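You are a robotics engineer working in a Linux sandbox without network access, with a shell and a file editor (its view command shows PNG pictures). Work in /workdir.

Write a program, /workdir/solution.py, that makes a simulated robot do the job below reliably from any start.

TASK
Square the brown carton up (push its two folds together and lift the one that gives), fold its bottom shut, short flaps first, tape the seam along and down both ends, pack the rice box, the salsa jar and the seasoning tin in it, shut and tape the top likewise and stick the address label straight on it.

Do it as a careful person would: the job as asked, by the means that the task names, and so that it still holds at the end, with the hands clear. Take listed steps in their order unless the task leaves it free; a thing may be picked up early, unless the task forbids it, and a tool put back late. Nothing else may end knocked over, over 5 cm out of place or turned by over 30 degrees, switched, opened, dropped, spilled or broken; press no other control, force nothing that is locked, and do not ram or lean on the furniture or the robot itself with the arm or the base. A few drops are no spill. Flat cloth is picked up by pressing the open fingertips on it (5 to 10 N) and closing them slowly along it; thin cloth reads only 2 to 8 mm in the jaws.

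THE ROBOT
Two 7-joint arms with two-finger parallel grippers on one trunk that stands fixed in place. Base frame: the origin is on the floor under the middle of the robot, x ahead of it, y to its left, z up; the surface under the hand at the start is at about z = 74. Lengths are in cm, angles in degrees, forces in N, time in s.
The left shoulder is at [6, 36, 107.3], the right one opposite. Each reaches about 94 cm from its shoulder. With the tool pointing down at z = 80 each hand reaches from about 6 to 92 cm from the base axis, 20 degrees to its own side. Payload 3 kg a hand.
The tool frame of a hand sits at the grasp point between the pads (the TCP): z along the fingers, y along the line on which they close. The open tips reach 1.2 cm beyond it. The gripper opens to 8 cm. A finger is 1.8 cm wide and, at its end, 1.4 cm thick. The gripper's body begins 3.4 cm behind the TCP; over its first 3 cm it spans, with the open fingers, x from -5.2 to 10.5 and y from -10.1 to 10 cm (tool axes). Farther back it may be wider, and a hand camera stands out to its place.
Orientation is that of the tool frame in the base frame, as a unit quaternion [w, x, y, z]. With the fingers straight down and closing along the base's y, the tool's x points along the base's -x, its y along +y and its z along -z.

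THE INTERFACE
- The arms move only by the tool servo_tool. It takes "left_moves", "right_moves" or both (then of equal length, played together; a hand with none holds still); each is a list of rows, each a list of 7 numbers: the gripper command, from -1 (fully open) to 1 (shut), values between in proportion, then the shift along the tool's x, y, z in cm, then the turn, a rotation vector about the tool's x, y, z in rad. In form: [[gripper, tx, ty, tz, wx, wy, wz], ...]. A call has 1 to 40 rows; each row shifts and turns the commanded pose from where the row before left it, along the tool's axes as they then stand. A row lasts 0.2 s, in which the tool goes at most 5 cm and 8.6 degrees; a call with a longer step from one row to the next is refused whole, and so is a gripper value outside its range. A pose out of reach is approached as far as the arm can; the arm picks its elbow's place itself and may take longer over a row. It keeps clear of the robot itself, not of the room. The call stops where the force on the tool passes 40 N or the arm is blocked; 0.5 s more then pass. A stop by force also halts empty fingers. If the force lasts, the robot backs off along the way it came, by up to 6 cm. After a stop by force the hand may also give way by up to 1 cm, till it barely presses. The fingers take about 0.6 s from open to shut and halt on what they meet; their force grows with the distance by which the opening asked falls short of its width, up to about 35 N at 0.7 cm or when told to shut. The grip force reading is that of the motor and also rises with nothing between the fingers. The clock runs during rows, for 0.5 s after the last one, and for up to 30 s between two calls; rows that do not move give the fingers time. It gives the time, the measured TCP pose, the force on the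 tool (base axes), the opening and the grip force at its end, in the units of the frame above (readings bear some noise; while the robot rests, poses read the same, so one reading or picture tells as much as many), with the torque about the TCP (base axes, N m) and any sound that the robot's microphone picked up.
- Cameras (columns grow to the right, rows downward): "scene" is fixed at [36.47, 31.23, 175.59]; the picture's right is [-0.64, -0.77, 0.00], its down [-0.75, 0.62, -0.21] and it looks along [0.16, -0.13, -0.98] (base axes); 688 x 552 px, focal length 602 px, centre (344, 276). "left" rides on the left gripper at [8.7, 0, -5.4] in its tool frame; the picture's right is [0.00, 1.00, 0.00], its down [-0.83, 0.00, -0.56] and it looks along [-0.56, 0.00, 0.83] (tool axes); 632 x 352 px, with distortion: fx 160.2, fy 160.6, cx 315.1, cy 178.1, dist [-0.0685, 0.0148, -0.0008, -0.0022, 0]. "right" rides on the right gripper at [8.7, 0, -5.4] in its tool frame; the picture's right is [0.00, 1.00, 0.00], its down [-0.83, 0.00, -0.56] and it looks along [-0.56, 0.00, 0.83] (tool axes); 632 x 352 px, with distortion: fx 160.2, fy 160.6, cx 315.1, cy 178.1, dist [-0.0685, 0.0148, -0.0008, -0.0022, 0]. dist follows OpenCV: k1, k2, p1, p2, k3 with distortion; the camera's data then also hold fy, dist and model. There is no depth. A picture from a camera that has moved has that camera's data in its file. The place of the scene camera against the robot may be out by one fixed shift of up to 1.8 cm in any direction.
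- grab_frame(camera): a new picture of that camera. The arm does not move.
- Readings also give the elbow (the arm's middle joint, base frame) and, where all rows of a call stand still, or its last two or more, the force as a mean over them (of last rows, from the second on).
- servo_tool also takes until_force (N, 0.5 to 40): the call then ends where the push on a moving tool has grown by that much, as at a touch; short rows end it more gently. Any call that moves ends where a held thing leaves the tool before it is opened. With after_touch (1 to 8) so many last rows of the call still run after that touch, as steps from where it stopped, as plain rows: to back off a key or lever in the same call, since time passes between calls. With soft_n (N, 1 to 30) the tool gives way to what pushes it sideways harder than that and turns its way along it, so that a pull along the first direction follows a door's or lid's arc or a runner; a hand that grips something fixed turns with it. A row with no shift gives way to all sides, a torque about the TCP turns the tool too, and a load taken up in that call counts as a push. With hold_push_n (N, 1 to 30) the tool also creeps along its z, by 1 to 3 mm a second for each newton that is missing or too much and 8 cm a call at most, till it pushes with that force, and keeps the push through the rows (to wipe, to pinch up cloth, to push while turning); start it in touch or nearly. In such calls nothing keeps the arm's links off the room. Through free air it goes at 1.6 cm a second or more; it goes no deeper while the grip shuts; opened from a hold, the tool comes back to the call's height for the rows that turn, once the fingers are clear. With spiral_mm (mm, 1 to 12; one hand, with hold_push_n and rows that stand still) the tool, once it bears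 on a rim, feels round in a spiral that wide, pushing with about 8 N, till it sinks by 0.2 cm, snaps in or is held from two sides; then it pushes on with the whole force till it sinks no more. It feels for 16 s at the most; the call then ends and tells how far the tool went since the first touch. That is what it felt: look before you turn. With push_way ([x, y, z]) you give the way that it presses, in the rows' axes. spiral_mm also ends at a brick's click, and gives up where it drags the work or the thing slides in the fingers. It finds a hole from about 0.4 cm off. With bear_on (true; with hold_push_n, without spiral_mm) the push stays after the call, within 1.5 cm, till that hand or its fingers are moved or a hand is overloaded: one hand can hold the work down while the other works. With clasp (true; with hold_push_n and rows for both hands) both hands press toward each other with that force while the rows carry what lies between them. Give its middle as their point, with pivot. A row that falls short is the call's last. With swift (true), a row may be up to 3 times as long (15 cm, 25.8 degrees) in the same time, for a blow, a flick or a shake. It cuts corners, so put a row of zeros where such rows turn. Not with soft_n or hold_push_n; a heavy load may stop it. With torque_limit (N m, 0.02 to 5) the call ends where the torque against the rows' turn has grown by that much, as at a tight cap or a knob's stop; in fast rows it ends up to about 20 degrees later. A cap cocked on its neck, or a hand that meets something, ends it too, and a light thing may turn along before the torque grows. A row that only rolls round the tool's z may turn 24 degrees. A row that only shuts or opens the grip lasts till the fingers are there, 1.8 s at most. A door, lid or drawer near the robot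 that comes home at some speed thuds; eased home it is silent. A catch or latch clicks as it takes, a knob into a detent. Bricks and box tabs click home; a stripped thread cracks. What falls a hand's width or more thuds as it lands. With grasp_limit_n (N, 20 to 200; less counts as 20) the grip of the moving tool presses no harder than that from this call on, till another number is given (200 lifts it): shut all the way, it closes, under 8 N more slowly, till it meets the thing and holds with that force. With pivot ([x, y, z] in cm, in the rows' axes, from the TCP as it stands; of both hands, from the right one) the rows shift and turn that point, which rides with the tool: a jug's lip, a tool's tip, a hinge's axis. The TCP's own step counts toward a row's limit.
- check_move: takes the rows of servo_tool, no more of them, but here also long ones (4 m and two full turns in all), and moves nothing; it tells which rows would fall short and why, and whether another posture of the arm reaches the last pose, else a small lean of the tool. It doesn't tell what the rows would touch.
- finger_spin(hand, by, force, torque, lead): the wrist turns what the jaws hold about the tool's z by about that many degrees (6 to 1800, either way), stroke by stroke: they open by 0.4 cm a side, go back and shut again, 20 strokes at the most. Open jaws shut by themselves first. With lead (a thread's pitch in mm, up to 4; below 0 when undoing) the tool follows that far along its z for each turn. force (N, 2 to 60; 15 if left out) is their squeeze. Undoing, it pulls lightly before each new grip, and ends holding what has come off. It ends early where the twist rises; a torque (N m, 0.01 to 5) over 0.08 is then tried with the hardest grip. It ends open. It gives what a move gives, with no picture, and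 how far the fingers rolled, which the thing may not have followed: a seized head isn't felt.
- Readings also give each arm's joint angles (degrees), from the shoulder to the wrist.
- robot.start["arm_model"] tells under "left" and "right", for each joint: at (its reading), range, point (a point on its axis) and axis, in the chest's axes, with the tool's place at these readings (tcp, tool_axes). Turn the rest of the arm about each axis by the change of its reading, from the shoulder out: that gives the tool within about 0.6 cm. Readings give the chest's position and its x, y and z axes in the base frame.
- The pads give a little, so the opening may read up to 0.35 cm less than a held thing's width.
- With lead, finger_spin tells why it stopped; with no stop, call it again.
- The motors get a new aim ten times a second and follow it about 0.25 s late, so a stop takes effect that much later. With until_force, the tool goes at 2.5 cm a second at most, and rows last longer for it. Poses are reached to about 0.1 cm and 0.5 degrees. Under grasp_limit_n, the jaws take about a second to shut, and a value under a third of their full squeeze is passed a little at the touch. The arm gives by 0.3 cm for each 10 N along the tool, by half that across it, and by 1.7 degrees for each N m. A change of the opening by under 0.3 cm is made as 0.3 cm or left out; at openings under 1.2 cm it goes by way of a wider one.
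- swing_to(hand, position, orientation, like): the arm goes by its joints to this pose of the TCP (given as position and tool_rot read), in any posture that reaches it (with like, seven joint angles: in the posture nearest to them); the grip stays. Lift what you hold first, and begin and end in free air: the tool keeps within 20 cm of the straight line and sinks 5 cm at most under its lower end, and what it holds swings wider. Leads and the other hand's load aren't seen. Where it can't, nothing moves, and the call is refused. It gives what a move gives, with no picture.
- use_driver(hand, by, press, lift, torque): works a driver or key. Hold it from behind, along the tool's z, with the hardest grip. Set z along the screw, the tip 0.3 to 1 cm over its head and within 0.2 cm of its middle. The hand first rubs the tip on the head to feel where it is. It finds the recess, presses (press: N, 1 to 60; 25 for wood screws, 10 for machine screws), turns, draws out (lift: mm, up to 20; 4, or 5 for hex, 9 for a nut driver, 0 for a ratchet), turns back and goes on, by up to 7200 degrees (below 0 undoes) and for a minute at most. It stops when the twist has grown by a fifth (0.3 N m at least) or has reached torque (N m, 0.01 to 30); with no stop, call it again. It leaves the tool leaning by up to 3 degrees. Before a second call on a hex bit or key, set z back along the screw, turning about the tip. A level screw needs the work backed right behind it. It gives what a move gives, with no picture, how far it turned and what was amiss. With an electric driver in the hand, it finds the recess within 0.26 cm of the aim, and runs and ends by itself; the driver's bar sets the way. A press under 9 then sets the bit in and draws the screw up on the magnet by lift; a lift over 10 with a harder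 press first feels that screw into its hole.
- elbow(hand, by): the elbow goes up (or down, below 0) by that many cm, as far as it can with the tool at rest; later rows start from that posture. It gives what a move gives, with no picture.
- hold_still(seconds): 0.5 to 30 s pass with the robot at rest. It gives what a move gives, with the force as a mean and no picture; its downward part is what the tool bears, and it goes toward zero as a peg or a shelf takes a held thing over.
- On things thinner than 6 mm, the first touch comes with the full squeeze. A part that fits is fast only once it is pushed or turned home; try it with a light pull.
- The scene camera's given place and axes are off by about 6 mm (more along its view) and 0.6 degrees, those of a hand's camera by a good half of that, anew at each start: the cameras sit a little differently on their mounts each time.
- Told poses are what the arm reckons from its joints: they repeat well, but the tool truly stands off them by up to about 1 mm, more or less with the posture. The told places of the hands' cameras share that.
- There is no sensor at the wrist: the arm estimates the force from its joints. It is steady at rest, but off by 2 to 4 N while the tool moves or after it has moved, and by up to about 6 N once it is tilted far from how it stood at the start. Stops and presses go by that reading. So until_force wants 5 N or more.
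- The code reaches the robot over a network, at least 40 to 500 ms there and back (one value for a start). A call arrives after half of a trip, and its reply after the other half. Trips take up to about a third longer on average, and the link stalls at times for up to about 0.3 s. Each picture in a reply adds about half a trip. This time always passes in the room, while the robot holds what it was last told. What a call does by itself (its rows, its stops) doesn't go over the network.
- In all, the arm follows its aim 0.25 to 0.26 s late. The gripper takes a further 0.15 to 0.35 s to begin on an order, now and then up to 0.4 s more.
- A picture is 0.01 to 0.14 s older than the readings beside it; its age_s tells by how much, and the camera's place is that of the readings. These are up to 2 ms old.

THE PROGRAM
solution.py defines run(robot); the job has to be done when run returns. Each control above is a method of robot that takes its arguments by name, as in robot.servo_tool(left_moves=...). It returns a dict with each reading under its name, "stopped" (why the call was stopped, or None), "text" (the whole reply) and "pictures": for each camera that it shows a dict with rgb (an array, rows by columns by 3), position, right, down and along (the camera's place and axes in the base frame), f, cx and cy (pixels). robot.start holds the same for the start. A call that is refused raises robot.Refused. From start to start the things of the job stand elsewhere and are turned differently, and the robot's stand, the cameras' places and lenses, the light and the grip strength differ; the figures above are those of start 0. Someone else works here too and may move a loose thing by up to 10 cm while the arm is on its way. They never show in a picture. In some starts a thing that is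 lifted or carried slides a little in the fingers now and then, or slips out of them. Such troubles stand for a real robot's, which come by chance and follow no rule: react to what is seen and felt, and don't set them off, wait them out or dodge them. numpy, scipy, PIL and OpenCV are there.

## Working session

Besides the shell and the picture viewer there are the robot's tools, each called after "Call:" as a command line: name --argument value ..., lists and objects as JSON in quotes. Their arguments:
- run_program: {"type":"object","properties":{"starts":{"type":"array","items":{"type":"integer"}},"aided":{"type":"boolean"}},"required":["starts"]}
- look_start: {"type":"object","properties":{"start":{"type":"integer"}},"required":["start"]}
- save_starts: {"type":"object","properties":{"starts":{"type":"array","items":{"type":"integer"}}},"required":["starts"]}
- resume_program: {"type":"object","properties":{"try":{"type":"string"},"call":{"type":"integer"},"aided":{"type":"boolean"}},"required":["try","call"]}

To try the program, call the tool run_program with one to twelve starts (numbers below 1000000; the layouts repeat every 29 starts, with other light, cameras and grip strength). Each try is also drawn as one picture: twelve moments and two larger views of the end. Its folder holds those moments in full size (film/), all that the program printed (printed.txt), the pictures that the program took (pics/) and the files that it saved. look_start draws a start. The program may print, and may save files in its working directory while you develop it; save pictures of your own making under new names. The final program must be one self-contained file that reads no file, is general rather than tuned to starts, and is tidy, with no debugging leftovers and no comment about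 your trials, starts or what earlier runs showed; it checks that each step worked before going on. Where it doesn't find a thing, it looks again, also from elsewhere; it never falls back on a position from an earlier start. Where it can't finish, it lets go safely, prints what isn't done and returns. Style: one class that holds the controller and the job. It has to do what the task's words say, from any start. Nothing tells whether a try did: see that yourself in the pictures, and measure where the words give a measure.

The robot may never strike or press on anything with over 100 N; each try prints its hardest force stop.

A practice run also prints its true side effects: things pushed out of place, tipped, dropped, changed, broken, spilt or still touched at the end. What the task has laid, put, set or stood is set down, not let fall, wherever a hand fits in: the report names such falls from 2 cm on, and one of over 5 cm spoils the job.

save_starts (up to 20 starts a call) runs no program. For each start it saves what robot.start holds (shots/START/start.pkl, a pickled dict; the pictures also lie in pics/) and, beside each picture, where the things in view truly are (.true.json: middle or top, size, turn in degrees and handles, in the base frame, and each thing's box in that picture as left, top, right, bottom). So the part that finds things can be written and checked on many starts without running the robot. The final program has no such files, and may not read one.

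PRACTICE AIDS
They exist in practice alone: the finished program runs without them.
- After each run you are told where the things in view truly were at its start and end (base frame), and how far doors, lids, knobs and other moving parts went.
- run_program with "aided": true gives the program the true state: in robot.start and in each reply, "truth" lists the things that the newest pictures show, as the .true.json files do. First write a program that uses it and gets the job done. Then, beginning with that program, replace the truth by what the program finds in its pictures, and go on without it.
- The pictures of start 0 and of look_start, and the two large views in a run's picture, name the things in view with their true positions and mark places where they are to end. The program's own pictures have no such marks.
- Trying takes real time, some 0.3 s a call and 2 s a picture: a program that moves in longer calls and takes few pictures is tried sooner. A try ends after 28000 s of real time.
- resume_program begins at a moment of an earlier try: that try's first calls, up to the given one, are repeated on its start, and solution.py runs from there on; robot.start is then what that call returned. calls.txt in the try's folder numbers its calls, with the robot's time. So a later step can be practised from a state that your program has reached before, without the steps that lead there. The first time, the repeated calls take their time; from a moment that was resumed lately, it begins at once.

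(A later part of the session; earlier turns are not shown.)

```bash
cd /workdir; for s in 2024 2030 2034 2035 2025; do echo == $s; W=170 dev/lg 104_start$s 15 15 | head -32; done
```

```text
== 2024
[484 t856] STEP 15 lay the label on it
[484 t856] chose ['left', 45, 1] 0s
[490 t865] mv l [73.7 36.6 86.4] F[-0.5 0.1 1.8] w4.58
[491 t865] see label [82.1 38.6 12.6] 0.56 moved [0.2 0.1 0.] err None None
[492 t867] mv l [77.2 37.5 83.] F[-1.7 0.1 1.7] w4.58
[493 t869] mv l [77.1 37.4 83.] F[-4.8 -0.7 3.3] w1.4
[495 t872] mv l [77.9 37.6 83.8] F[-1.3 0.8 4.8] w0.03
[500 t883] swing left [-65. 42. 111. 130. -88. 71. 6.] off 1.0
[503 t886] mv l [56.8 11.4 98.] F[-2.5 -0.3 2.1] w0.03
[504 t888] mv l [56.8 11.4 98.] F[-2.4 -0.3 2.2] w4.44
[505 t894] mv l [54. 10.8 87.4] F[0.2 0.4 -0.1] w4.44
[512 t902] felt 1.4 [-0.9, 0.4, 1.0, 0.2, 3.6, 6.1] 9.7 w 4.38
[514 t910] mv l [50.9 10. 99.9] F[-0.8 -0.4 1.4] w4.44
[515 t910] stuck label [52. 16.5 -19.3] 0.14 None None
[516 t912] mv l [56.9 11.5 98.] F[-0.1 1. 1.7] w4.44
[517 t914] mv l [56.9 11.5 98.] F[-0.1 1. 1.8] w4.44
[518 t921] mv l [54.1 10.8 87.5] F[0.8 -1.3 1.] w4.44
[526 t929] felt 1.6 [-0.8, -1.2, -1.2, 0.6, 3.8, 6.5] 11.4 w 4.34
[528 t937] mv l [50.9 10. 99.9] F[0.2 -1.3 -0.2] w4.44
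[529 t937] stuck label [52.6 17.1 -15.1] 0.15 None None
[530 t940] mv l [56.9 11.5 98.1] F[-1.6 0. 1.5] w4.44
[531 t941] mv l [56.9 11.5 98.1] F[-1.5 0.1 1.5] w4.44
[532 t948] mv l [54.1 10.7 87.5] F[-0.7 -1.2 0.3] w4.44
[539 t955] felt 1.4 [1.3, 0.4, -0.8, 0.3, 1.9, 5.5] 8.6 w 4.38
[541 t963] mv l [51. 10. 100.] F[0.1 -0.2 -0.5] w4.44
[542 t963] stuck label [55. 10. 14.7] -0.32 None None
[547 t968] see top taped [57.1 7.3 14.4] 0.83 moved [0. -0.1 0.4] 
[547 t968] stuck label [52.2 18.5 -22.2] 0.11 None None
[547 t968] NOT DONE
[556 t982] mv l [56.9 11.4 98.1] F[-1.4 0. 2.5] w0.0
[557 t985] mv l [56.9 11.4 98.1] F[-1.5 0.1 2.5] w4.38
[558 t992] mv l [54.1 10.7 87.6] F[1.2 0.4 -1.2] w4.38
== 2030
[476 t835] STEP 15 lay the label on it
[476 t835] chose ['left', 45, -1] 0s
[480 t842] swing left [-39. -34. 17. 155. 63. 27. 18.] off 2.0
[483 t845] mv l [48.3 53. 86.4] F[2.4 -1.2 -1.] w4.58
[484 t845] see label [56.9 53. -0.4] 0.53 moved [0.1 -0. -0.3] err None None
[485 t847] mv l [51.9 53.1 82.9] F[3.5 -1.9 -0.5] w4.58
[486 t849] mv l [51.7 53. 82.9] F[0.6 -2.4 -0.7] w1.4
[488 t852] mv l [53. 53. 84.1] F[5.7 -2.1 9.2] w0.05
[493 t862] swing left [-43. -72. 67. 152. 58. 39. 94.] off 1.0
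[496 t865] mv l [48.6 21.8 98.] F[1.9 -1.1 -2.4] w0.03
[497 t867] mv l [48.6 21.8 98.] F[1.8 -1.1 -2.4] w4.38
[498 t874] mv l [45.9 20.8 87.5] F[0.1 0. -1.2] w4.38
[504 t880] felt 1.2 [0.5, 0.2, 0.0, -0.2, 3.6] 8.9 w 4.3
[506 t887] mv l [42.9 19.8 99.8] F[-0.1 -0.3 -0.1] w4.38
[507 t887] stuck label [48.4 24.2 43.1] 0.72 None None
[508 t890] mv l [48.7 21.8 98.] F[0.9 -0.7 -0.9] w4.38
[509 t891] mv l [48.7 21.8 98.] F[0.9 -0.7 -0.9] w4.38
[510 t898] mv l [46. 20.8 87.5] F[1. -1.1 -1.1] w4.38
[516 t904] felt 1.2 [0.6, 0.6, 1.1, 0.9, 3.3] 9.4 w 4.3
[518 t911] mv l [43. 19.7 99.9] F[-0.3 -0.5 -1.] w4.38
[519 t911] stuck label [48.4 24.2 42.9] 0.73 None None
[520 t914] mv l [48.7 21.8 98.1] F[1.7 -2. -0.1] w4.38
[521 t915] mv l [48.7 21.8 98.1] F[1.9 -2.1 -0.1] w4.38
[522 t922] mv l [46. 20.9 87.5] F[0.7 -0.4 0.] w4.38
[528 t928] felt 1.2 [0.3, 0.3, -0.4, 0.6, 2.7] 7.1 w 4.33
[530 t935] mv l [43. 19.8 100.] F[0.8 -1.4 -1.7] w4.38
[531 t935] stuck label [48.4 24.2 42.9] 0.73 None None
[536 t940] see top taped [49.4 17.9 19.9] 0.69 moved [0. 0.1 -0.2] 
[536 t940] stuck label [48.2 24.5 42.1] 0.79 None None
[536 t940] NOT DONE
[544 t952] swing left [-45. -76. 67. 152. 63. 43. 91.] off 3.0
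[547 t955] mv l [48.7 21.9 98.] F[1.3 -2. -0.9] w0.0
== 2034
[430 t817] STEP 15 lay the label on it
[430 t817] chose ['left', 45, 1] 0s
[435 t827] swing left [68. -42. -61. 140. -87. 52. -8.] off 1.0
[438 t830] mv l [59. 39.4 86.4] F[-1.8 -2.2 0.] w4.56
[439 t830] see label [66.8 43.4 26.1] 0.52 moved [0.2 0.3 0.] err None None
[440 t832] mv l [62.2 41. 82.9] F[-0.4 -3.7 -0.7] w4.56
[441 t834] mv l [62.1 40.8 82.9] F[-4.2 -4.4 0.2] w1.43
[443 t838] mv l [63.1 41.4 84.] F[3.1 -2.1 8.5] w0.08
[448 t848] swing left [68. -29. -35. 144. -72. 52. 4.] off 2.0
[451 t851] mv l [51.3 17. 97.9] F[-1. -1.4 -0.4] w0.03
[452 t853] mv l [51.3 17. 98.] F[-1. -1.5 -0.5] w4.4
[453 t860] mv l [48.6 16.1 87.4] F[-0.2 -0.3 -0.2] w4.4
[459 t866] felt 1.2 [-0.9, 3.7, -0.3, 0.3, 3.2] 8.4 w 4.29
[461 t874] mv l [45.5 15.3 99.9] F[0.3 -0.6 -1.4] w4.4
[462 t874] stuck label [50.2 17.8 34.9] 0.84 None None
[463 t876] mv l [51.4 17. 98.] F[-1.1 -2.3 -0.5] w4.4
[464 t878] mv l [51.4 17. 98.] F[-1.1 -2.3 -0.6] w4.4
[465 t885] mv l [48.6 16.2 87.5] F[0.3 -0.3 -0.1] w4.4
[472 t892] felt 1.4 [-0.2, -1.1, -0.3, -0.8, 3.2, 6.4] 8.9 w 4.32
[474 t900] mv l [45.5 15.3 99.9] F[-0.2 -1.1 -1.6] w4.4
[475 t900] stuck label [50.1 17.8 35.3] 0.84 None None
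[476 t903] mv l [51.4 17.1 98.1] F[-1.2 -3. -0.5] w4.4
[477 t904] mv l [51.4 17.1 98.1] F[-1.3 -3.1 -0.6] w4.4
[478 t911] mv l [48.7 16.2 87.6] F[0.3 -0.1 -1.] w4.4
[485 t919] felt 1.4 [0.6, 0.1, 0.4, 0.0, 2.5, 5.0] 9.9 w 4.32
[487 t927] mv l [45.5 15.3 100.] F[-0.2 -0.4 -1.5] w4.4
[488 t927] stuck label [50.1 17.8 35.3] 0.84 None None
[493 t932] see top taped [51.8 13. 16.2] 0.66 moved [0. 0. -0.2] 
[493 t932] stuck label [50.2 17.6 35.] 0.74 None None
[493 t932] NOT DONE
[500 t942] swing left [16. -24. 10. 146. -51. 33. -8.] off 1.0
[503 t946] mv l [51.4 17. 98.] F[-0.8 -1.6 -0.4] w0.0
== 2035
[429 t774] STEP 15 lay the label on it
[429 t774] chose ['left', 45, 1] 0s
[434 t781] swing left [-121. 52. 109. 141. -79. 32. -52.] off 0.0
[437 t784] mv l [58.4 47.6 86.5] F[-0.6 0. -0.6] w4.59
[438 t784] see label [67.2 48. 0.1] 0.52 moved [0.5 0.3 0.] err None None
[439 t786] mv l [61.8 47.7 82.9] F[-1.8 2.1 1.1] w4.59
[440 t788] mv l [61.8 47.7 82.9] F[-1.7 0.6 0.1] w1.38
[442 t792] mv l [62.8 47.8 83.9] F[5.3 1.2 6.4] w0.19
[447 t801] swing left [-74. 51. 116. 137. -93. 71. 0.] off 1.0
[450 t804] mv l [55.6 15.6 97.9] F[-1.5 0.6 -0.6] w0.03
[451 t806] mv l [55.6 15.6 97.9] F[-1.6 0.7 -0.4] w4.37
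[452 t813] mv l [52.8 15.1 87.4] F[-0.3 0.5 1.] w4.37
[457 t818] felt 1.0 [-0.2, -0.3, 0.1, 3.7] 7.2 w 4.32
[459 t825] mv l [49.6 14.6 99.9] F[-1. 0.8 0.4] w4.37
[460 t825] stuck label [60.6 7.1 -39.7] 0.59 None None
[461 t828] mv l [55.6 15.5 98.] F[-2.2 0.6 1.] w4.37
[462 t830] mv l [55.6 15.5 98.] F[-2.3 0.7 0.9] w4.37
[463 t836] mv l [52.8 15.2 87.4] F[-0.3 0.4 0.5] w4.37
[469 t842] felt 1.2 [-0.1, -0.4, -0.3, 0.7, 4.4] 8.8 w 4.29
[471 t850] mv l [49.6 14.6 99.9] F[-0.9 1. 0.9] w4.37
[472 t850] stuck label [55.9 15.5 11.1] 0.37 None None
[473 t852] mv l [55.7 15.6 98.1] F[-2.8 1.2 0.6] w4.37
[474 t854] mv l [55.7 15.6 98.1] F[-2.8 1.1 0.6] w4.37
[475 t861] mv l [52.8 15.2 87.5] F[0.4 0.4 1.1] w4.37
[481 t867] felt 1.2 [0.0, -0.8, -0.7, 1.5, 5.6] 8.0 w 4.32
[483 t874] mv l [49.7 14.7 99.9] F[-1.8 0.6 -0.2] w4.37
[484 t874] stuck label [56.4 15.5 14.1] 0.38 None None
[489 t880] see top taped [55.7 11.5 9.2] 0.65 moved [0.1 -0.1 0.] 
[489 t880] stuck label [57. 15.4 4.6] 0.40 None None
[489 t880] STEP 16 press the label down
[492 t890] swing left [-56. 36. 92. 104. -37. 80. -130.] off 0.0
[495 t893] mv l [61.5 15.8 86.7] F[1. -0.4 1.6] w0.0
== 2025
[504 t865] STEP 15 lay the label on it
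[504 t865] chose ['left', 53, 1] 1s
[514 t881] swing left [117. 77. -130. 164. 59. 52. -107.] off 0.0
[517 t884] mv l [41.3 46.4 87.2] F[-0.1 -1. 0.3] w4.59
[518 t884] see label [47.3 51.1 37.9] 0.44 moved [-0.1 -0.1 0.4] err None None
[519 t886] mv l [43.7 48.3 83.3] F[1.6 -0.7 -0.2] w4.59
[520 t888] mv l [43.7 48.3 83.3] F[0.9 -0.5 -1.1] w1.38
[522 t891] mv l [44.5 48.9 84.1] F[8.1 3.5 5.9] w0.07
[529 t903] mv l [48.9 19.4 97.9] F[0.2 -1.8 0.2] w0.04
[530 t906] mv l [48.9 19.4 97.9] F[0.7 -1.7 0.1] w4.43
[531 t912] mv l [46.2 18.5 87.5] F[1.2 0.1 0.3] w4.43
[537 t918] felt 1.2 [0.1, 0.2, 0.3, 1.5, 5.7] 10.6 w 4.3
[539 t926] mv l [43.2 17.5 99.8] F[1.5 -1.7 -0.4] w4.43
[540 t926] stuck label [48.6 19.3 18.1] 0.80 None None
[545 t931] see top taped [49.6 15.3 18.1] 0.62 moved [0.1 -0.1 0.] 
[545 t931] stuck label [48.7 19.4 17.7] 0.66 None None
[545 t931] STEP 16 press the label down
[551 t941] swing left [48. -12. -28. 124. -6. 68. 41.] off 3.0
[554 t945] mv l [53.1 20.8 86.7] F[1. -0.1 0.2] w0.0
[555 t947] mv l [53. 20.8 86.7] F[1.1 -0.1 0.1] w0.0
[556 t948] mv l [53.1 20.8 86.1] F[0.8 -0.6 0.6] w0.0
[560 t952] felt 0.8 [-0.4, 0.5, 4.7] 9.7 w 0.0
[562 t954] mv l [50.9 20.1 86.1] F[-0.2 -0.9 0.1] w0.0
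[566 t958] felt 0.8 [0.0, 1.5, 5.3] 10.5 w 0.0
[568 t961] mv l [48.7 19.4 86.1] F[1.1 -2. 0.5] w0.0
[572 t965] felt 0.8 [0.3, 2.1, 5.6] 10.9 w 0.0
[574 t967] mv l [46.5 18.6 86.2] F[0.6 -0.4 0.3] w0.0
[578 t971] felt 0.8 [-0.1, 0.7, 5.0] 10.4 w 0.0
[580 t974] mv l [44.3 17.9 86.2] F[1.5 0.2 -0.7] w0.0
[584 t978] felt 0.8 [-0.1, 0.3, 5.0] 10.6 w 0.0
[586 t981] mv l [44.3 17.9 86.7] F[2.4 0.3 -1.1] w4.0
[587 t982] mv l [44.3 17.9 86.2] F[2.5 0.1 0.4] w4.0
```

```bash
cd /workdir && diff /tmp/src_096/d_job.py src/d_job.py; diff /tmp/src_096/b_ways.py src/b_ways.py
```

```text
486d485
<             self.grip(0, hand)
488,492c487,492
<             self.go(hand, *way[1:-3], step=0.4, rest=5)
<             self.opening[hand], self.load[hand] = 1.4, ()
<             self.go(hand, way[-3], rest=4)
<             self.go(hand, *way[-2:], step=0.4)
<             self.go(hand, shift(z=12) @ way[-1], rest=1)
---
>             self.grip(LABEL_GAP, hand)
>             self.go(hand, *way[1:-2], step=0.4, rest=1)
>             self.feel(hand, -Z, 7)
>             self.load[hand] = ()
>             self.go(hand, *way[-3:], step=0.4)
>             self.go(hand, shift(z=6) @ way[-1], rest=1)
242,243c242,243
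<              (1.5, holder((-8, 1, 40))), (0.4, holder((-8, -0.35, 40))), (3, gun((15, -4, 79), (13.8, -4, 82)))],
<             [(0.7, gun((12.4, -4, 82), (12.1, -3.6, 82), (11.7, -0.6, 82))),
---
>              (1.5, holder((-8, 1, 40))), (0.4, holder((-8, -0.35, 40))), (3, gun((15, -5, 79), (13.8, -5, 82)))],
>             [(0.7, gun((12.4, -5, 82), (12.1, -4.6, 82), (11.7, -0.6, 82))),
291a292
> LABEL_GAP = 4.4                                 # the opening of the hand that lays the label
295,299c296,302
<     """The hand's way that sets the label's far end down, lowers the rest, and draws the finger out."""
<     points = [(5.7 - chord * cos(angle), chord * sin(angle))
<               for angle, chord in ((53, 10.8), (52, 10.6), (40, 10.5), (25, 10.2), (15.5, 9.8))]
<     points = [np.add(points[0], (0, 3)), *points, *np.add(points[-1], ((0, 0.4), (-3.4, 0.6), (-4.4, 5)))]
<     return [LABEL_PLACE @ shift(x, 0, z) @ turn(Y, 45) @ pointing(X, side * Y) for x, z in points]
---
>     """The way of an open hand with the label glued to its lower finger.
> 
>     It sets the far end down, rolls over until the other finger is above the label's middle, and draws back.
>     """
>     return [LABEL_PLACE @ touching((x, 0, z), turn(Y, tilt) @ pointing(X, side * Y), (0, -side * LABEL_GAP / 2, TIP))
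>             for x, z, tilt in ((0, 11, 45), (0, 7.8, 45), (-1.7, 5.9, 45), (-3.1, 4, 60), (-4, 2.8, 85),
>                                (-4.6, 2.2, 105), (-7.6, 2.2, 105), (-7.6, 8, 90))]
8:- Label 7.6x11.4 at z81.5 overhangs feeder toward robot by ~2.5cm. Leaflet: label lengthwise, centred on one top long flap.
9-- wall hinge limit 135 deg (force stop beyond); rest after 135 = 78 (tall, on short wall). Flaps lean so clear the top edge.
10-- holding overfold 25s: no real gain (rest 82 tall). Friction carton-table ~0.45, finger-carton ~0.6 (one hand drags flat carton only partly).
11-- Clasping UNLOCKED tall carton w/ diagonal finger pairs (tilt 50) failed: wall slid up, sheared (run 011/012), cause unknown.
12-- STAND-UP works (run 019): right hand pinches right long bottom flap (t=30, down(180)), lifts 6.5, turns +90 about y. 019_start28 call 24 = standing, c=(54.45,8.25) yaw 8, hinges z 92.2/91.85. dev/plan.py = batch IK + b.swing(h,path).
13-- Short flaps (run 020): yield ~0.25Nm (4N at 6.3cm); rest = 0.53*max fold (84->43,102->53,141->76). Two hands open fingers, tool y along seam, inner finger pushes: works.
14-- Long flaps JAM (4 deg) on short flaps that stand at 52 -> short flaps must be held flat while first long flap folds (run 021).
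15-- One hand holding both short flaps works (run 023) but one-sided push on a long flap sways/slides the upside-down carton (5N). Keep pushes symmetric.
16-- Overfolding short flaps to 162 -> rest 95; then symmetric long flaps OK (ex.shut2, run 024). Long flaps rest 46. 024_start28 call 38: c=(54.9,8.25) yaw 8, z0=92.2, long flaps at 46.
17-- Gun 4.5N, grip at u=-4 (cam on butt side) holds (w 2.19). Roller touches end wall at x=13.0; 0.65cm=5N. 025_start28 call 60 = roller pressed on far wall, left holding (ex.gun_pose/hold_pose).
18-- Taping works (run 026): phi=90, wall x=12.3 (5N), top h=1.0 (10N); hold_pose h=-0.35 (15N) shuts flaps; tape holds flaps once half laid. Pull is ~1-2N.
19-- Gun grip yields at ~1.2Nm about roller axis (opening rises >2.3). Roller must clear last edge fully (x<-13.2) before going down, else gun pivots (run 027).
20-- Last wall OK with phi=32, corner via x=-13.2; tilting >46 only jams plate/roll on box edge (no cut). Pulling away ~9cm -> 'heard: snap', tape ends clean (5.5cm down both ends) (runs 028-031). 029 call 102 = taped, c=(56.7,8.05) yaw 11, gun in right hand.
--
```

```bash
cd /workdir && W=260 dev/lg 104_start2031 0 1 | head -70
```

```text
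[0 t0] STEP 0 find the things
[9 t6] see flat [50.3 20.4 80.] 0.88 moved [0. -0.1 -0.2] 
[17 t28] {'carton': ([50.3, 20.4, 80.]), 'gun': ([54.2, -10.7, 21.4]), 'label': ([61.8, 52.7, -4.6]), 'rice': ([46.7, 48.6, 130.]), 'jar': ([29.8, 1.8, 0.]), 'tin': ([38.1, 55.5, 91.5]), 'leaflet': ([83.3, 19.6, -3.7])} [[-1.0, -0.0, 28.32], [0.0, -1.0, -39.65
[17 t28] STEP 1 square the carton up
```

View /workdir/runs/104_start2031/film.png

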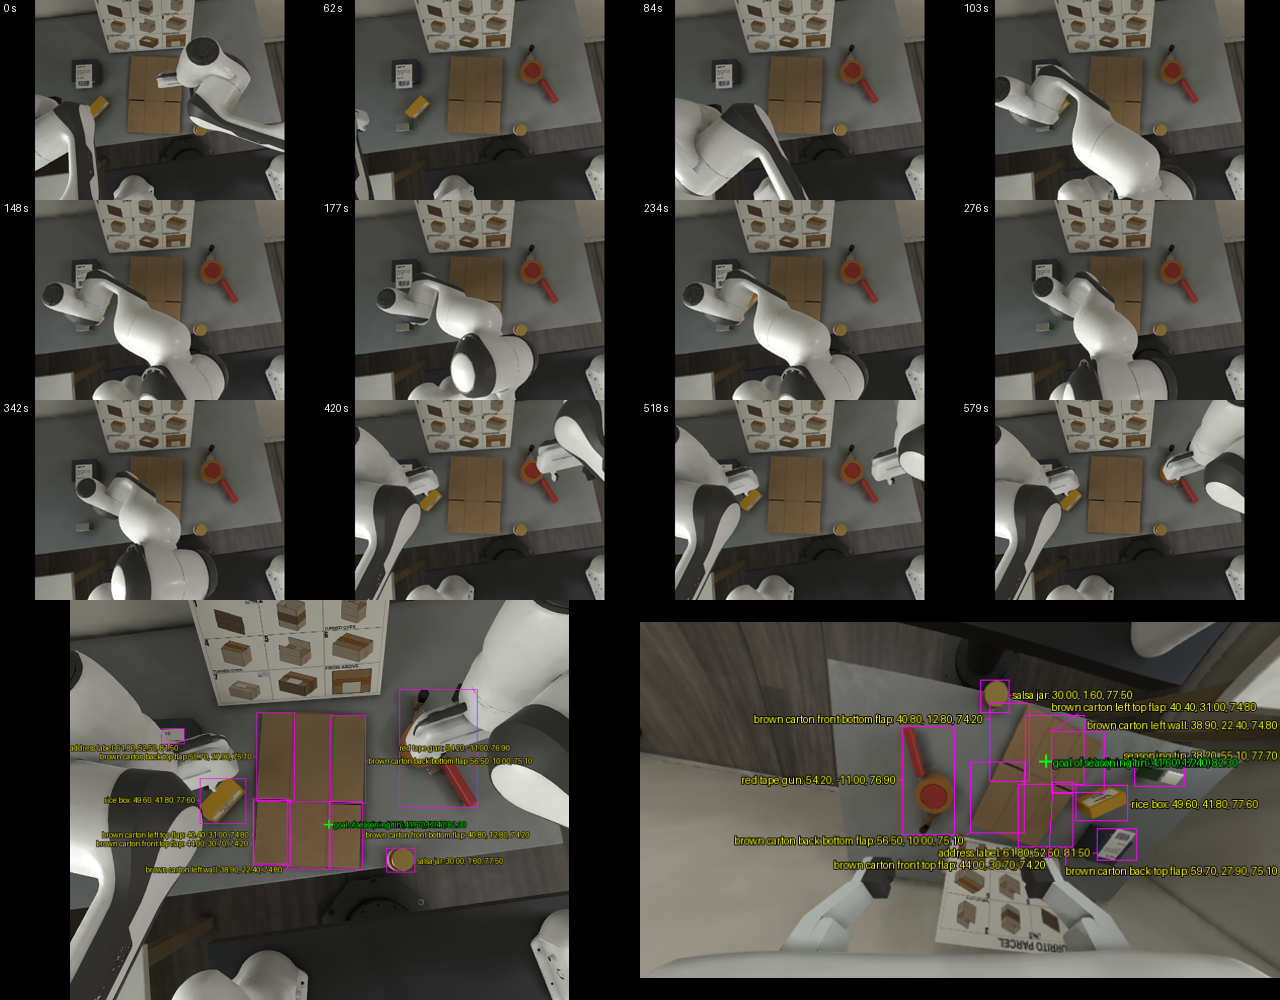

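```bash
cd /workdir && sed -n 4,75p runs/104_start2031/log.txt | cut -c1-250 | sed 's/  */ /g'; sed -n 270,305p src/d_job.py
```

```text
[17 t28] STEP 1 square the carton up
[17 t28] chose [np.float64(1.6752668847275496), array([48., 24., 6.]), (0, 0, 0)] 25s
[17 t28] chose ['left', array([-1. , 0. , 0. , 1.2, 0. , 6.6]), np.float64(4.0), np.float64(6.4)] 0s
[17 t28] chose [ 38. -28. 130.] 0s
[17 t28] chose ['left', array([-1. , 0. , 0. , 1.2, 0. , 6.6]), np.float64(4.0), np.float64(6.4)] 0s
[20 t65] swing left [-91. -51. 56. 133. 40. 84. 77.] off 3.0
[23 t69] mv l [46. 49.5 88.4] F[ 0.7 -1.1 -0.3] w6.4
[24 t69] see rice [ 46.8 48.6 130.5] 0.95 moved [ 0. -0. 0.5] err None None
[25 t71] mv l [46. 49.5 83.4] F[-0.7 -1.6 0.1] w6.4
[26 t71] see rice [ 46.8 48.6 130.5] 0.91 moved [0. 0. 0.] err None None
[27 t73] mv l [46.1 49.5 80.6] F[-1.3 1.5 1.5] w6.4
[28 t75] mv l [46. 49.5 80.6] F[-1.4 1.3 1.5] w3.98
[29 t76] mv l [46. 49.5 82.6] F[ 1. 0.3 -2.9] w3.98
[33 t84] TROUBLE RuntimeError('it is out of reach') ['square', 'settle', 'set_aside', 'set_down', 'enter', 'enter']
 l [ 36 42 115.] F[ 0 1.4 -2.7] q[-47 -53 26 147 20 84 -33.] | r [ 36 -42.1 115 ] F[-2.1 0.6 -1.2] q[ 18 -51 -22 147 -17 82 6.] gap 43.0 4 5
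[35 t87] holding rice True 3.98 grip 39.0
[38 t92] holding rice True 3.98 grip 38.6
[39 t95] mv l [46. 49.3 83. ] F[-0.4 -0.3 -2.5] w3.98
[40 t98] mv l [46. 49.4 80.6] F[ 1. 0.4 -2.5] w3.98
[42 t100] mv l [46. 49.4 80.7] F[-0.2 0.2 -0.4] w6.4
[46 t108] swing left [ -5. -26. -1. 130. 1. 85. 5.] off 0.0
[50 t111] see flat [50.3 20.4 80. ] 0.88 moved [0. 0. 0.] 
[50 t111] merits tall=0.20 flat=0.88
[50 t111] NOT DONE
[50 t111] chose [np.float64(1.675266884741541), array([48., 24., 6.]), (0, 0, 0)] 24s
[50 t111] chose ['left', array([-1. , 0. , 0. , 1.2, 0. , 6.6]), np.float64(4.0), np.float64(6.4)] 0s
[50 t111] chose [ 38. -28. 130.7] 0s
[50 t111] chose ['left', array([-1. , 0. , 0. , 1.2, 0. , 6.6]), np.float64(4.0), np.float64(6.4)] 0s
[51 t140] swing right [-28. -48. 12. 148. 9. 80. -21.] off 0.0
[54 t144] swing left [-91. -51. 56. 133. 41. 84. 77.] off 3.0
[57 t148] mv l [46.1 49.4 88.5] F[0.4 0.2 0.7] w6.4
[58 t148] see rice [ 46.9 48.4 130.4] 0.94 moved [ 0. -0.1 -0.3] err None None
[59 t150] mv l [46.1 49.3 83.4] F[-0.2 -1.2 -0.9] w6.4
[60 t150] see rice [ 46.9 48.4 130.4] 0.91 moved [0.1 0. 0. ] err None None
[61 t152] mv l [46.1 49.3 80.6] F[-1.9 0.2 0.5] w6.4
[62 t154] mv l [46.1 49.3 80.6] F[-2. -0.1 0.2] w3.98
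[63 t155] mv l [46. 49.3 82.6] F[-0.4 -1.2 -3.2] w3.98
[66 t162] swing left [ 3. -48. -11. 148. -8. 80. -3.] off 1.0
[68 t163] TROUBLE RuntimeError('it is out of reach') ['square', 'settle', 'set_aside', 'set_down', 'enter', 'enter']
 l [ 36 42 115.] F[-0.6 -0.3 -3.5] q[ 3 -48 -11 148 -8 80 -3.] | r [ 36 -42 115.] F[-1.2 -0.1 0.8] q[-27 -48 12 148 9 80 -21.] gap 42.5 4 5
[70 t166] holding rice True 3.98 grip 39.3
[71 t169] swing left [-91. -51. 56. 133. 41. 84. 77.] off 3.0
[74 t172] holding rice True 3.98 grip 39.4
[75 t174] mv l [46.1 49.3 83.1] F[-0.7 -1.2 -0.2] w3.98
[76 t177] mv l [46.2 49.3 80.6] F[-1.7 0.8 -2. ] w3.98
[78 t180] mv l [46.2 49.3 80.7] F[-1.2 0. -1. ] w6.4
[84 t190] swing left [-127. 40. 135. 129. -23. 91. 30.] off 4.0
[88 t193] see flat [50.3 20.4 80. ] 0.88 moved [0. 0. 0.] 
[88 t193] merits tall=0.20 flat=0.88
[88 t193] NOT DONE
[88 t193] chose [np.float64(1.67526688489211), array([48., 24., 6.]), (0, 0, 0)] 25s
[88 t193] chose ['left', array([-1. , 0. , 0. , 1.2, 0. , 6.6]), np.float64(4.0), np.float64(6.4)] 0s
[88 t193] chose [ 38. -28. 130.5] 0s
[88 t193] chose ['left', array([-1. , 0. , 0. , 1.2, 0. , 6.6]), np.float64(4.0), np.float64(6.4)] 0s
[90 t224] swing right [ 57. -73. -42. 144. -40. 100. 34.] off 2.0
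[95 t230] swing left [-91. -51. 56. 133. 41. 84. 77.] off 3.0
[98 t234] mv l [46.2 49.4 88.4] F[-0.6 -1.5 -0.6] w6.4
[99 t234] see rice [ 48.2 44.2 130.3] 0.97 moved [ 1.2 -4.3 -0.3] err None None
[101 t236] IDENT rice ('rice', array([ 49.5, 41.6, 131. ])) [0.94, 0.47] None
[101 t236] chose ['left', array([-1. , 0. , 0. , 1.2, 0. , 6.6]), np.float64(4.0), np.float64(6.4)] 0s
[107 t243] mv l [48.6 42.6 88.4] F[ 1. -1.5 0.7] w6.4
[108 t243] see rice [ 49.5 41.6 131.1] 0.95 moved [0. 0. 0.1] err None None
[109 t244] mv l [48.7 42.5 83.4] F[-0.1 -0.6 0.1] w6.4
[110 t244] see rice [ 49.5 41.6 131.1] 0.88 moved [0. 0. 0.] err None None
[111 t247] mv l [48.7 42.5 80.6] F[-0.7 0.7 1.3] w6.4
[112 t249] mv l [48.7 42.5 80.6] F[-0.9 0.3 1.2] w3.98
[113 t250] mv l [48.7 42.5 82.5] F[-0.2 -0.3 -1.6] w3.98
[117 t259] swing left [ 44. -63. -37. 146. -32. 92. 24.] off 3.0
[119 t260] TROUBLE RuntimeError('it is out of reach') ['square', 'settle', 'set_aside', 'set_down', 'enter', 'enter']
 l [ 36 42 115.] F[-0.9 -0.7 -3.1] q[ 44 -63 -37 146 -32 92 24.] | r [ 36 -42 115.] F[-0.5 1.5 0.5] q[ 57 -73 -42 144 -40 100 34.] gap 62.7 15 27
[121 t263] holding rice True 3.98 grip 38.9
[122 t265] refused left [ 68. -21. -72. 113. -4. 115. 66.] [ 103. 44. -125. 132. 35. 79. 93.] 2 it found no way there; nothing moved
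            yield self.effort({hand: way[[0, -1]]}, blocks)
            yield self.effort({hand: onward(grasp, width)}, self.obstacles(name, "carton")) if onward else 0

        holds = grasps(self.model(name), leans)
        for hand, (cost, grasp, width), room in itertools.product(hands, holds, (2.4, 1.4, 0.7)):
            option = hand, grasp, width, min(width + room, OPEN)
            yield option, grasp_costs(cost, *option)

    def pick(self, name, *how):
        """Take a thing up in the way that suits best."""
        for _ in range(6):
            hand, grasp, width, opening = self.choose(self.grasp_options(name, *how))
            pose = frame(self.places[name]) @ grasp
            self.enter_alone(hand, [shift(z=8) @ pose, pose], opening, self.obstacles(name))
            if self.close_in(hand, name, grasp):
                self.grip(0, hand)
                if abs(self.width(hand) - width) < 0.6:
                    self.held = Held(hand, name, self.places.pop(name), grasp, width)
                    body = placed(np.linalg.inv(grasp), lattice(*bounds(self.model(name))))
                    self.load[hand] = GUN_BALLS if name == "gun" else body
                    self.go(hand, shift(z=2) @ self.aim[hand], step=1, rest=1)
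                    self.go(hand, shift(z=9) @ self.aim[hand], step=2)
                    return self.held
                self.grip(opening, hand)
            self.go(hand, at_height(self.aim[hand], TABLE + 24))
            self.identify([self.snap(hand)], name, self.places[name], 22)
            self.find(name)
        raise RuntimeError(f"the {name} could not be grasped")

    def close_in(self, hand, name, grasp):
        """Lower the open hand round a thing, looking twice on the way. False if it is no longer there."""
        top = TABLE + bounds(self.model(name))[1][2] + TIP
        self.go(hand, at_height(frame(self.places[name]) @ grasp, top + 6), step=3, rest=1)
        if not self.still_there([hand], name):
            return False
        pose = frame(self.places[name]) @ grasp
```

```bash
cd /workdir && cat src/a_head.py | sed -n 1,165p; ls dev; cat dev/t_lay.py; cat dev/t_why.py | head -40
```

```text
"""Erect a carton, tape its bottom, pack it, tape its top and label it.

Lengths are in cm and angles in degrees. A pose is a 4 x 4 matrix, a way is a list of poses, and
a place is (x, y, yaw) on the table.
"""
import collections
import contextlib
import heapq
import itertools
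import re
import time
from functools import partial

import cv2
import numpy as np
from scipy.spatial import ConvexHull
from scipy.spatial.transform import Rotation

HANDS = ("left", "right")
SIDE = {"left": 1, "right": -1}
OTHER = {"left": "right", "right": "left"}
X, Y, Z = np.eye(3)
TABLE = 74.0
HIGH = 112.0            # a hand at this height is above everything on the table
TIP = 1.2               # the fingertips reach this far beyond the TCP
OPEN = 8.0
UNFIT = 20.0            # a plan that costs this much cannot be carried out
AHEAD = np.array([(-1, 0, 20)])     # a half plane (a, b, c) holds the points with ax + by + c < 0


def shift(x=0.0, y=0.0, z=0.0):
    pose = np.eye(4)
    pose[:3, 3] = x, y, z
    return pose


def turn(axis, angle):
    pose = np.eye(4)
    pose[:3, :3] = Rotation.from_rotvec(np.asarray(axis) * np.radians(angle)).as_matrix()
    return pose


def frame(place, z=TABLE):
    return shift(place[0], place[1], z) @ turn(Z, place[2])


def pointing(fingers, camera):
    """The tool's orientation with its fingers and its camera's side along these unit vectors."""
    pose = np.eye(4)
    pose[:3, :3] = np.column_stack([camera, np.cross(fingers, camera), fingers])
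    return pose


def at_height(pose, z):
    return shift(z=z - pose[2, 3]) @ pose


def apply(pose, points):
    return np.asarray(points) @ np.swapaxes(pose[..., :3, :3], -1, -2) + pose[..., None, :3, 3]


def wrap(angle, period=360):
    return (angle + period / 2) % period - period / 2


def sin(angle):
    return np.sin(np.radians(angle))


def cos(angle):
    return np.cos(np.radians(angle))


def stretch(ways, step, angle):
    """Fill in ways that are played together, so that no step or turn is longer than given."""
    filled = {hand: [way[0]] for hand, way in ways.items()}
    for ends in zip(*(zip(way, way[1:]) for way in ways.values())):
        moves = [(b[:3, 3] - a[:3, 3], Rotation.from_matrix(a[:3, :3].T @ b[:3, :3]).as_rotvec())
                 for a, b in ends]
        count = int(np.ceil(max(max(np.linalg.norm(move) / step, np.degrees(np.linalg.norm(spin)) / angle)
                                for move, spin in moves) - 1e-6)) or 1
        shares = np.arange(1, count + 1)[:, None] / count
        for way, (a, _), (move, spin) in zip(filled.values(), ends, moves):
            poses = np.tile(a, (count, 1, 1))
            poses[:, :3, 3] += shares * move
            poses[:, :3, :3] = a[:3, :3] @ Rotation.from_rotvec(shares * spin).as_matrix()
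            way.extend(poses)
    return {hand: np.array(way) for hand, way in filled.items()}


def jacobian(tool, points, axes):
    """The tool's shift in metres and its turn, for a turn of each joint."""
    return np.concatenate([np.cross(axes, tool[:, None, :3, 3] - points) / 100, axes], 2)


def stray(poses):
    """How far a swing through these poses leaves the straight line, as a share of what the robot allows."""
    points = poses[..., :3, 3]
    line = np.linspace(points[..., 0, :], points[..., -1, :], points.shape[-2], axis=-2)
    sunk = line[..., 2].min(-1) - points[..., 2].min(-1)
    return np.maximum(np.linalg.norm(points - line, axis=-1).max(-1) / 20, sunk / 5)


def block(pose, low, high):
    """An obstacle: a box between two corners in the axes of a pose."""
    low, high = np.array(low, float), np.array(high, float)
    return np.linalg.inv(pose @ shift(*(low + high) / 2)), (high - low) / 2


def clearance(balls, blocks):
    """The gap between each ball (x, y, z, radius) and the nearest block."""
    gap = np.full(balls.shape[:-1], 99.0)
    for inverse, half in blocks:
        out = np.abs(balls[..., :3] @ inverse[:3, :3].T + inverse[:3, 3]) - half
        gap = np.minimum(gap, np.linalg.norm(np.maximum(out, 0), axis=-1) + np.minimum(out.max(-1), 0))
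    return gap - balls[..., 3]


def apart(first, second):
    """The least gap between two sets of balls as they move."""
    a, b = first[:, :, None], second[:, None]
    return (np.linalg.norm(a[..., :3] - b[..., :3], axis=-1) - a[..., 3] - b[..., 3]).min()


def crowding(gap, wanted):
    """A cost that rises as a gap falls below the wanted one, and rules out an overlap."""
    return 4 * np.clip(1 - gap / wanted, 0, None) ** 2 + UNFIT * (gap < 0)


def cheapest(options):
    """The best of some (choice, costs), or None.

    The costs are iterators, read only as far as needed. The longer the search lasts, the more it
    favours the options that it knows most about.
    """
    heaps = collections.defaultdict(list)
    heaps[0] = sorted((next(costs), index, choice, costs) for index, (choice, costs) in enumerate(options))
    begun = time.process_time()
    while any(heaps.values()) and time.process_time() < begun + 150:
        haste = 0.4 + (time.process_time() - begun) / 12
        depth = min((depth for depth in heaps if heaps[depth]), key=lambda depth: heaps[depth][0][0] - haste * depth)
        total, index, choice, costs = heapq.heappop(heaps[depth])
        if total < UNFIT:
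            cost = next(costs, None)
            if cost is None:
                return choice
            heapq.heappush(heaps[depth + 1], (total + cost, index, choice, costs))
    return None


def hand_balls(poses, opening=OPEN, load=()):
    """Balls that fill the gripper, its camera, the wrist and a load at each of the poses."""
    balls = [(0, y, z, radius) for y in np.linspace(-8.1, 8.1, 7) for z, radius in ((-5.5, 2.1), (-9, 2.5))]
    balls += [(-3.5, 0, -6.5, 1.9), (8.9, 0, -6.8, 2.0), (5, 0, -9, 1.4),
              (0, 0, -14, 4.6), (0, 0, -19, 4.8), (0, 0, -24, 4.8)]
    for side in (1, -1):
        balls += [(0, side * (opening / 2 + out), z, radius)
                  for out, z, radius in ((0.6, 0.3, 0.9), (0.8, -1.0, 0.95), (1.5, -2.4, 1.2))]
    return placed(np.asarray(poses), np.array([*balls, *load]))


def placed(poses, balls):
    centres = apply(poses, balls[:, :3])
    return np.concatenate([centres, np.broadcast_to(balls[:, 3:], centres.shape[:-1] + (1,))], -1)

__pycache__
allp.py
base.py
build.py
data.py
diag.py
ed.py
ev.py
ex.py
f1.py
fin.py
go.sh
iktest.py
kin.py
last.py
lay.py
lay2.py
lg
lint.py
map.py
mkset.py
mont.py
off.py
plan.py
py
see.py
shots.py
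t_enter.py
t_fit.py
t_label.py
t_lay.py
t_lid.py
t_map.py
t_packed.py
t_plan.py
t_search.py
t_survey.py
t_table.py
t_tape.py
t_tape2.py
t_tape3.py
t_why.py
tails.py
tl
vs.py
vset.py
vw.py
walls.py
x_dev.py
x_reach.py
x_survey.py
x_topple.py
x_topple2.py
import sys,glob,pickle; sys.path.insert(0,'/workdir')
from solution import *
from multiprocessing import Pool
def old(side):
    points = [(5.7 - chord * cos(angle), chord * sin(angle)) for angle, chord in ((53, 10.8), (52, 10.6), (40, 10.5), (25, 10.2), (15.5, 9.8))]
    points = [np.add(points[0], (0, 3)), *points, *np.add(points[-1], ((0, 0.4), (-3.4, 0.6), (-4.4, 5)))]
    return [LABEL_PLACE @ shift(x, 0, z) @ turn(Y, 45) @ pointing(X, side * Y) for x, z in points]
import __main__; __main__.Held=Held
def one(f):
    s=Packer.__new__(Packer); s.__dict__.update(pickle.load(open(f,'rb'))); s.shunned={h:[] for h in HANDS}
    P=frame(s.places['carton']); o=f.split('/')[-2]+' '+str(s.places['carton'].round(0))
    for h in HANDS:
        for side in (1,-1): o+=f" {h[0]}{side:+d} "+'>'.join(f"{s.effort({h:P@w(side)},s.obstacles('carton')):.1f}" for w in (old,laying))
    return o
if __name__=='__main__':
    fs=sorted(glob.glob('/workdir/runs/097_*/state15.pkl')+glob.glob('/workdir/runs/093_*/state15.pkl')+glob.glob('/workdir/runs/088_*/state15.pkl'))
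    with Pool(4) as p: print('\n'.join(p.map(one,fs)))
from t_plan import *
np.set_printoptions(precision=1, suppress=True, linewidth=170)
def why(s,ways,blocks):
    W=stretch({h:[s.gate(h,w[0]),*w] for h,w in ways.items()},6,14); out=[]
    for h,w in W.items():
        o=s.postures(h,w,blocks,False)
        if not o: out.append(h+' no seeds'); continue
        c,tr,_=o[0]; lo,hi=s.arms[h]['range']; m=np.minimum(tr-lo,hi-tr); m[:,3]=np.minimum(tr[:,3]-26,180-tr[:,3])
        ease=np.linalg.svd(jacobian(*s.forward(h,tr)),compute_uv=False)[:,-1]
        b=s.arm_balls(h,tr)[:,4:]; gap=np.minimum(clearance(b,blocks),b[...,2]-b[...,3]-TABLE)
        miss=np.linalg.norm(s.forward(h,tr)[0][:,:3,3]-w[:,:3,3],axis=1)
        out.append(f"{h[0]} {c:.1f} margin {m.min():.0f}(j{m.min(0).argmin()+1}@{m.min(1).argmin()}/{len(w)}) ease {ease.min():.3f}@{ease.argmin()} gap {gap.min():.1f} miss {miss.max():.1f}@{miss.argmax()}")
    return ' | '.join(out)+f' => {s.effort(ways,blocks):.1f}'
def gaps(s,at,task): return {n:round(float(clearance(placed(at,task.balls),blocks_of({n:p})).min()),1) for n,p in s.places.items() if n!='carton' and n not in task.without and clearance(placed(at,task.balls),blocks_of({n:p})).min()<1.5}
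if __name__=='__main__':
  for i in map(int,sys.argv[1:]):
    s=P(i); st=s.places['carton']; z=np.zeros(3); print(i,st)
    for n,t in(('sq0',task_of(squaring(0))),('sq12',task_of(squaring(12))),('turn',task_of(turning(z,z,1)))):
        print(' ',n,gaps(s,frame(st),t),why(s,ways_of(t.script,frame(st)),s.obstacles('carton',*GOODS)))
    for b in (0,90,180):
        t=carrying_task(sliding,'flat',st,st,b,0,0); print('  clasp',b,np.round(list(s.costs(0,st,[task_of(sliding(z,z,b,0,0))],None))),gaps(s,shift(z=TABLE),t),why(s,ways_of(t.script),s.obstacles('carton',*GOODS)))
```

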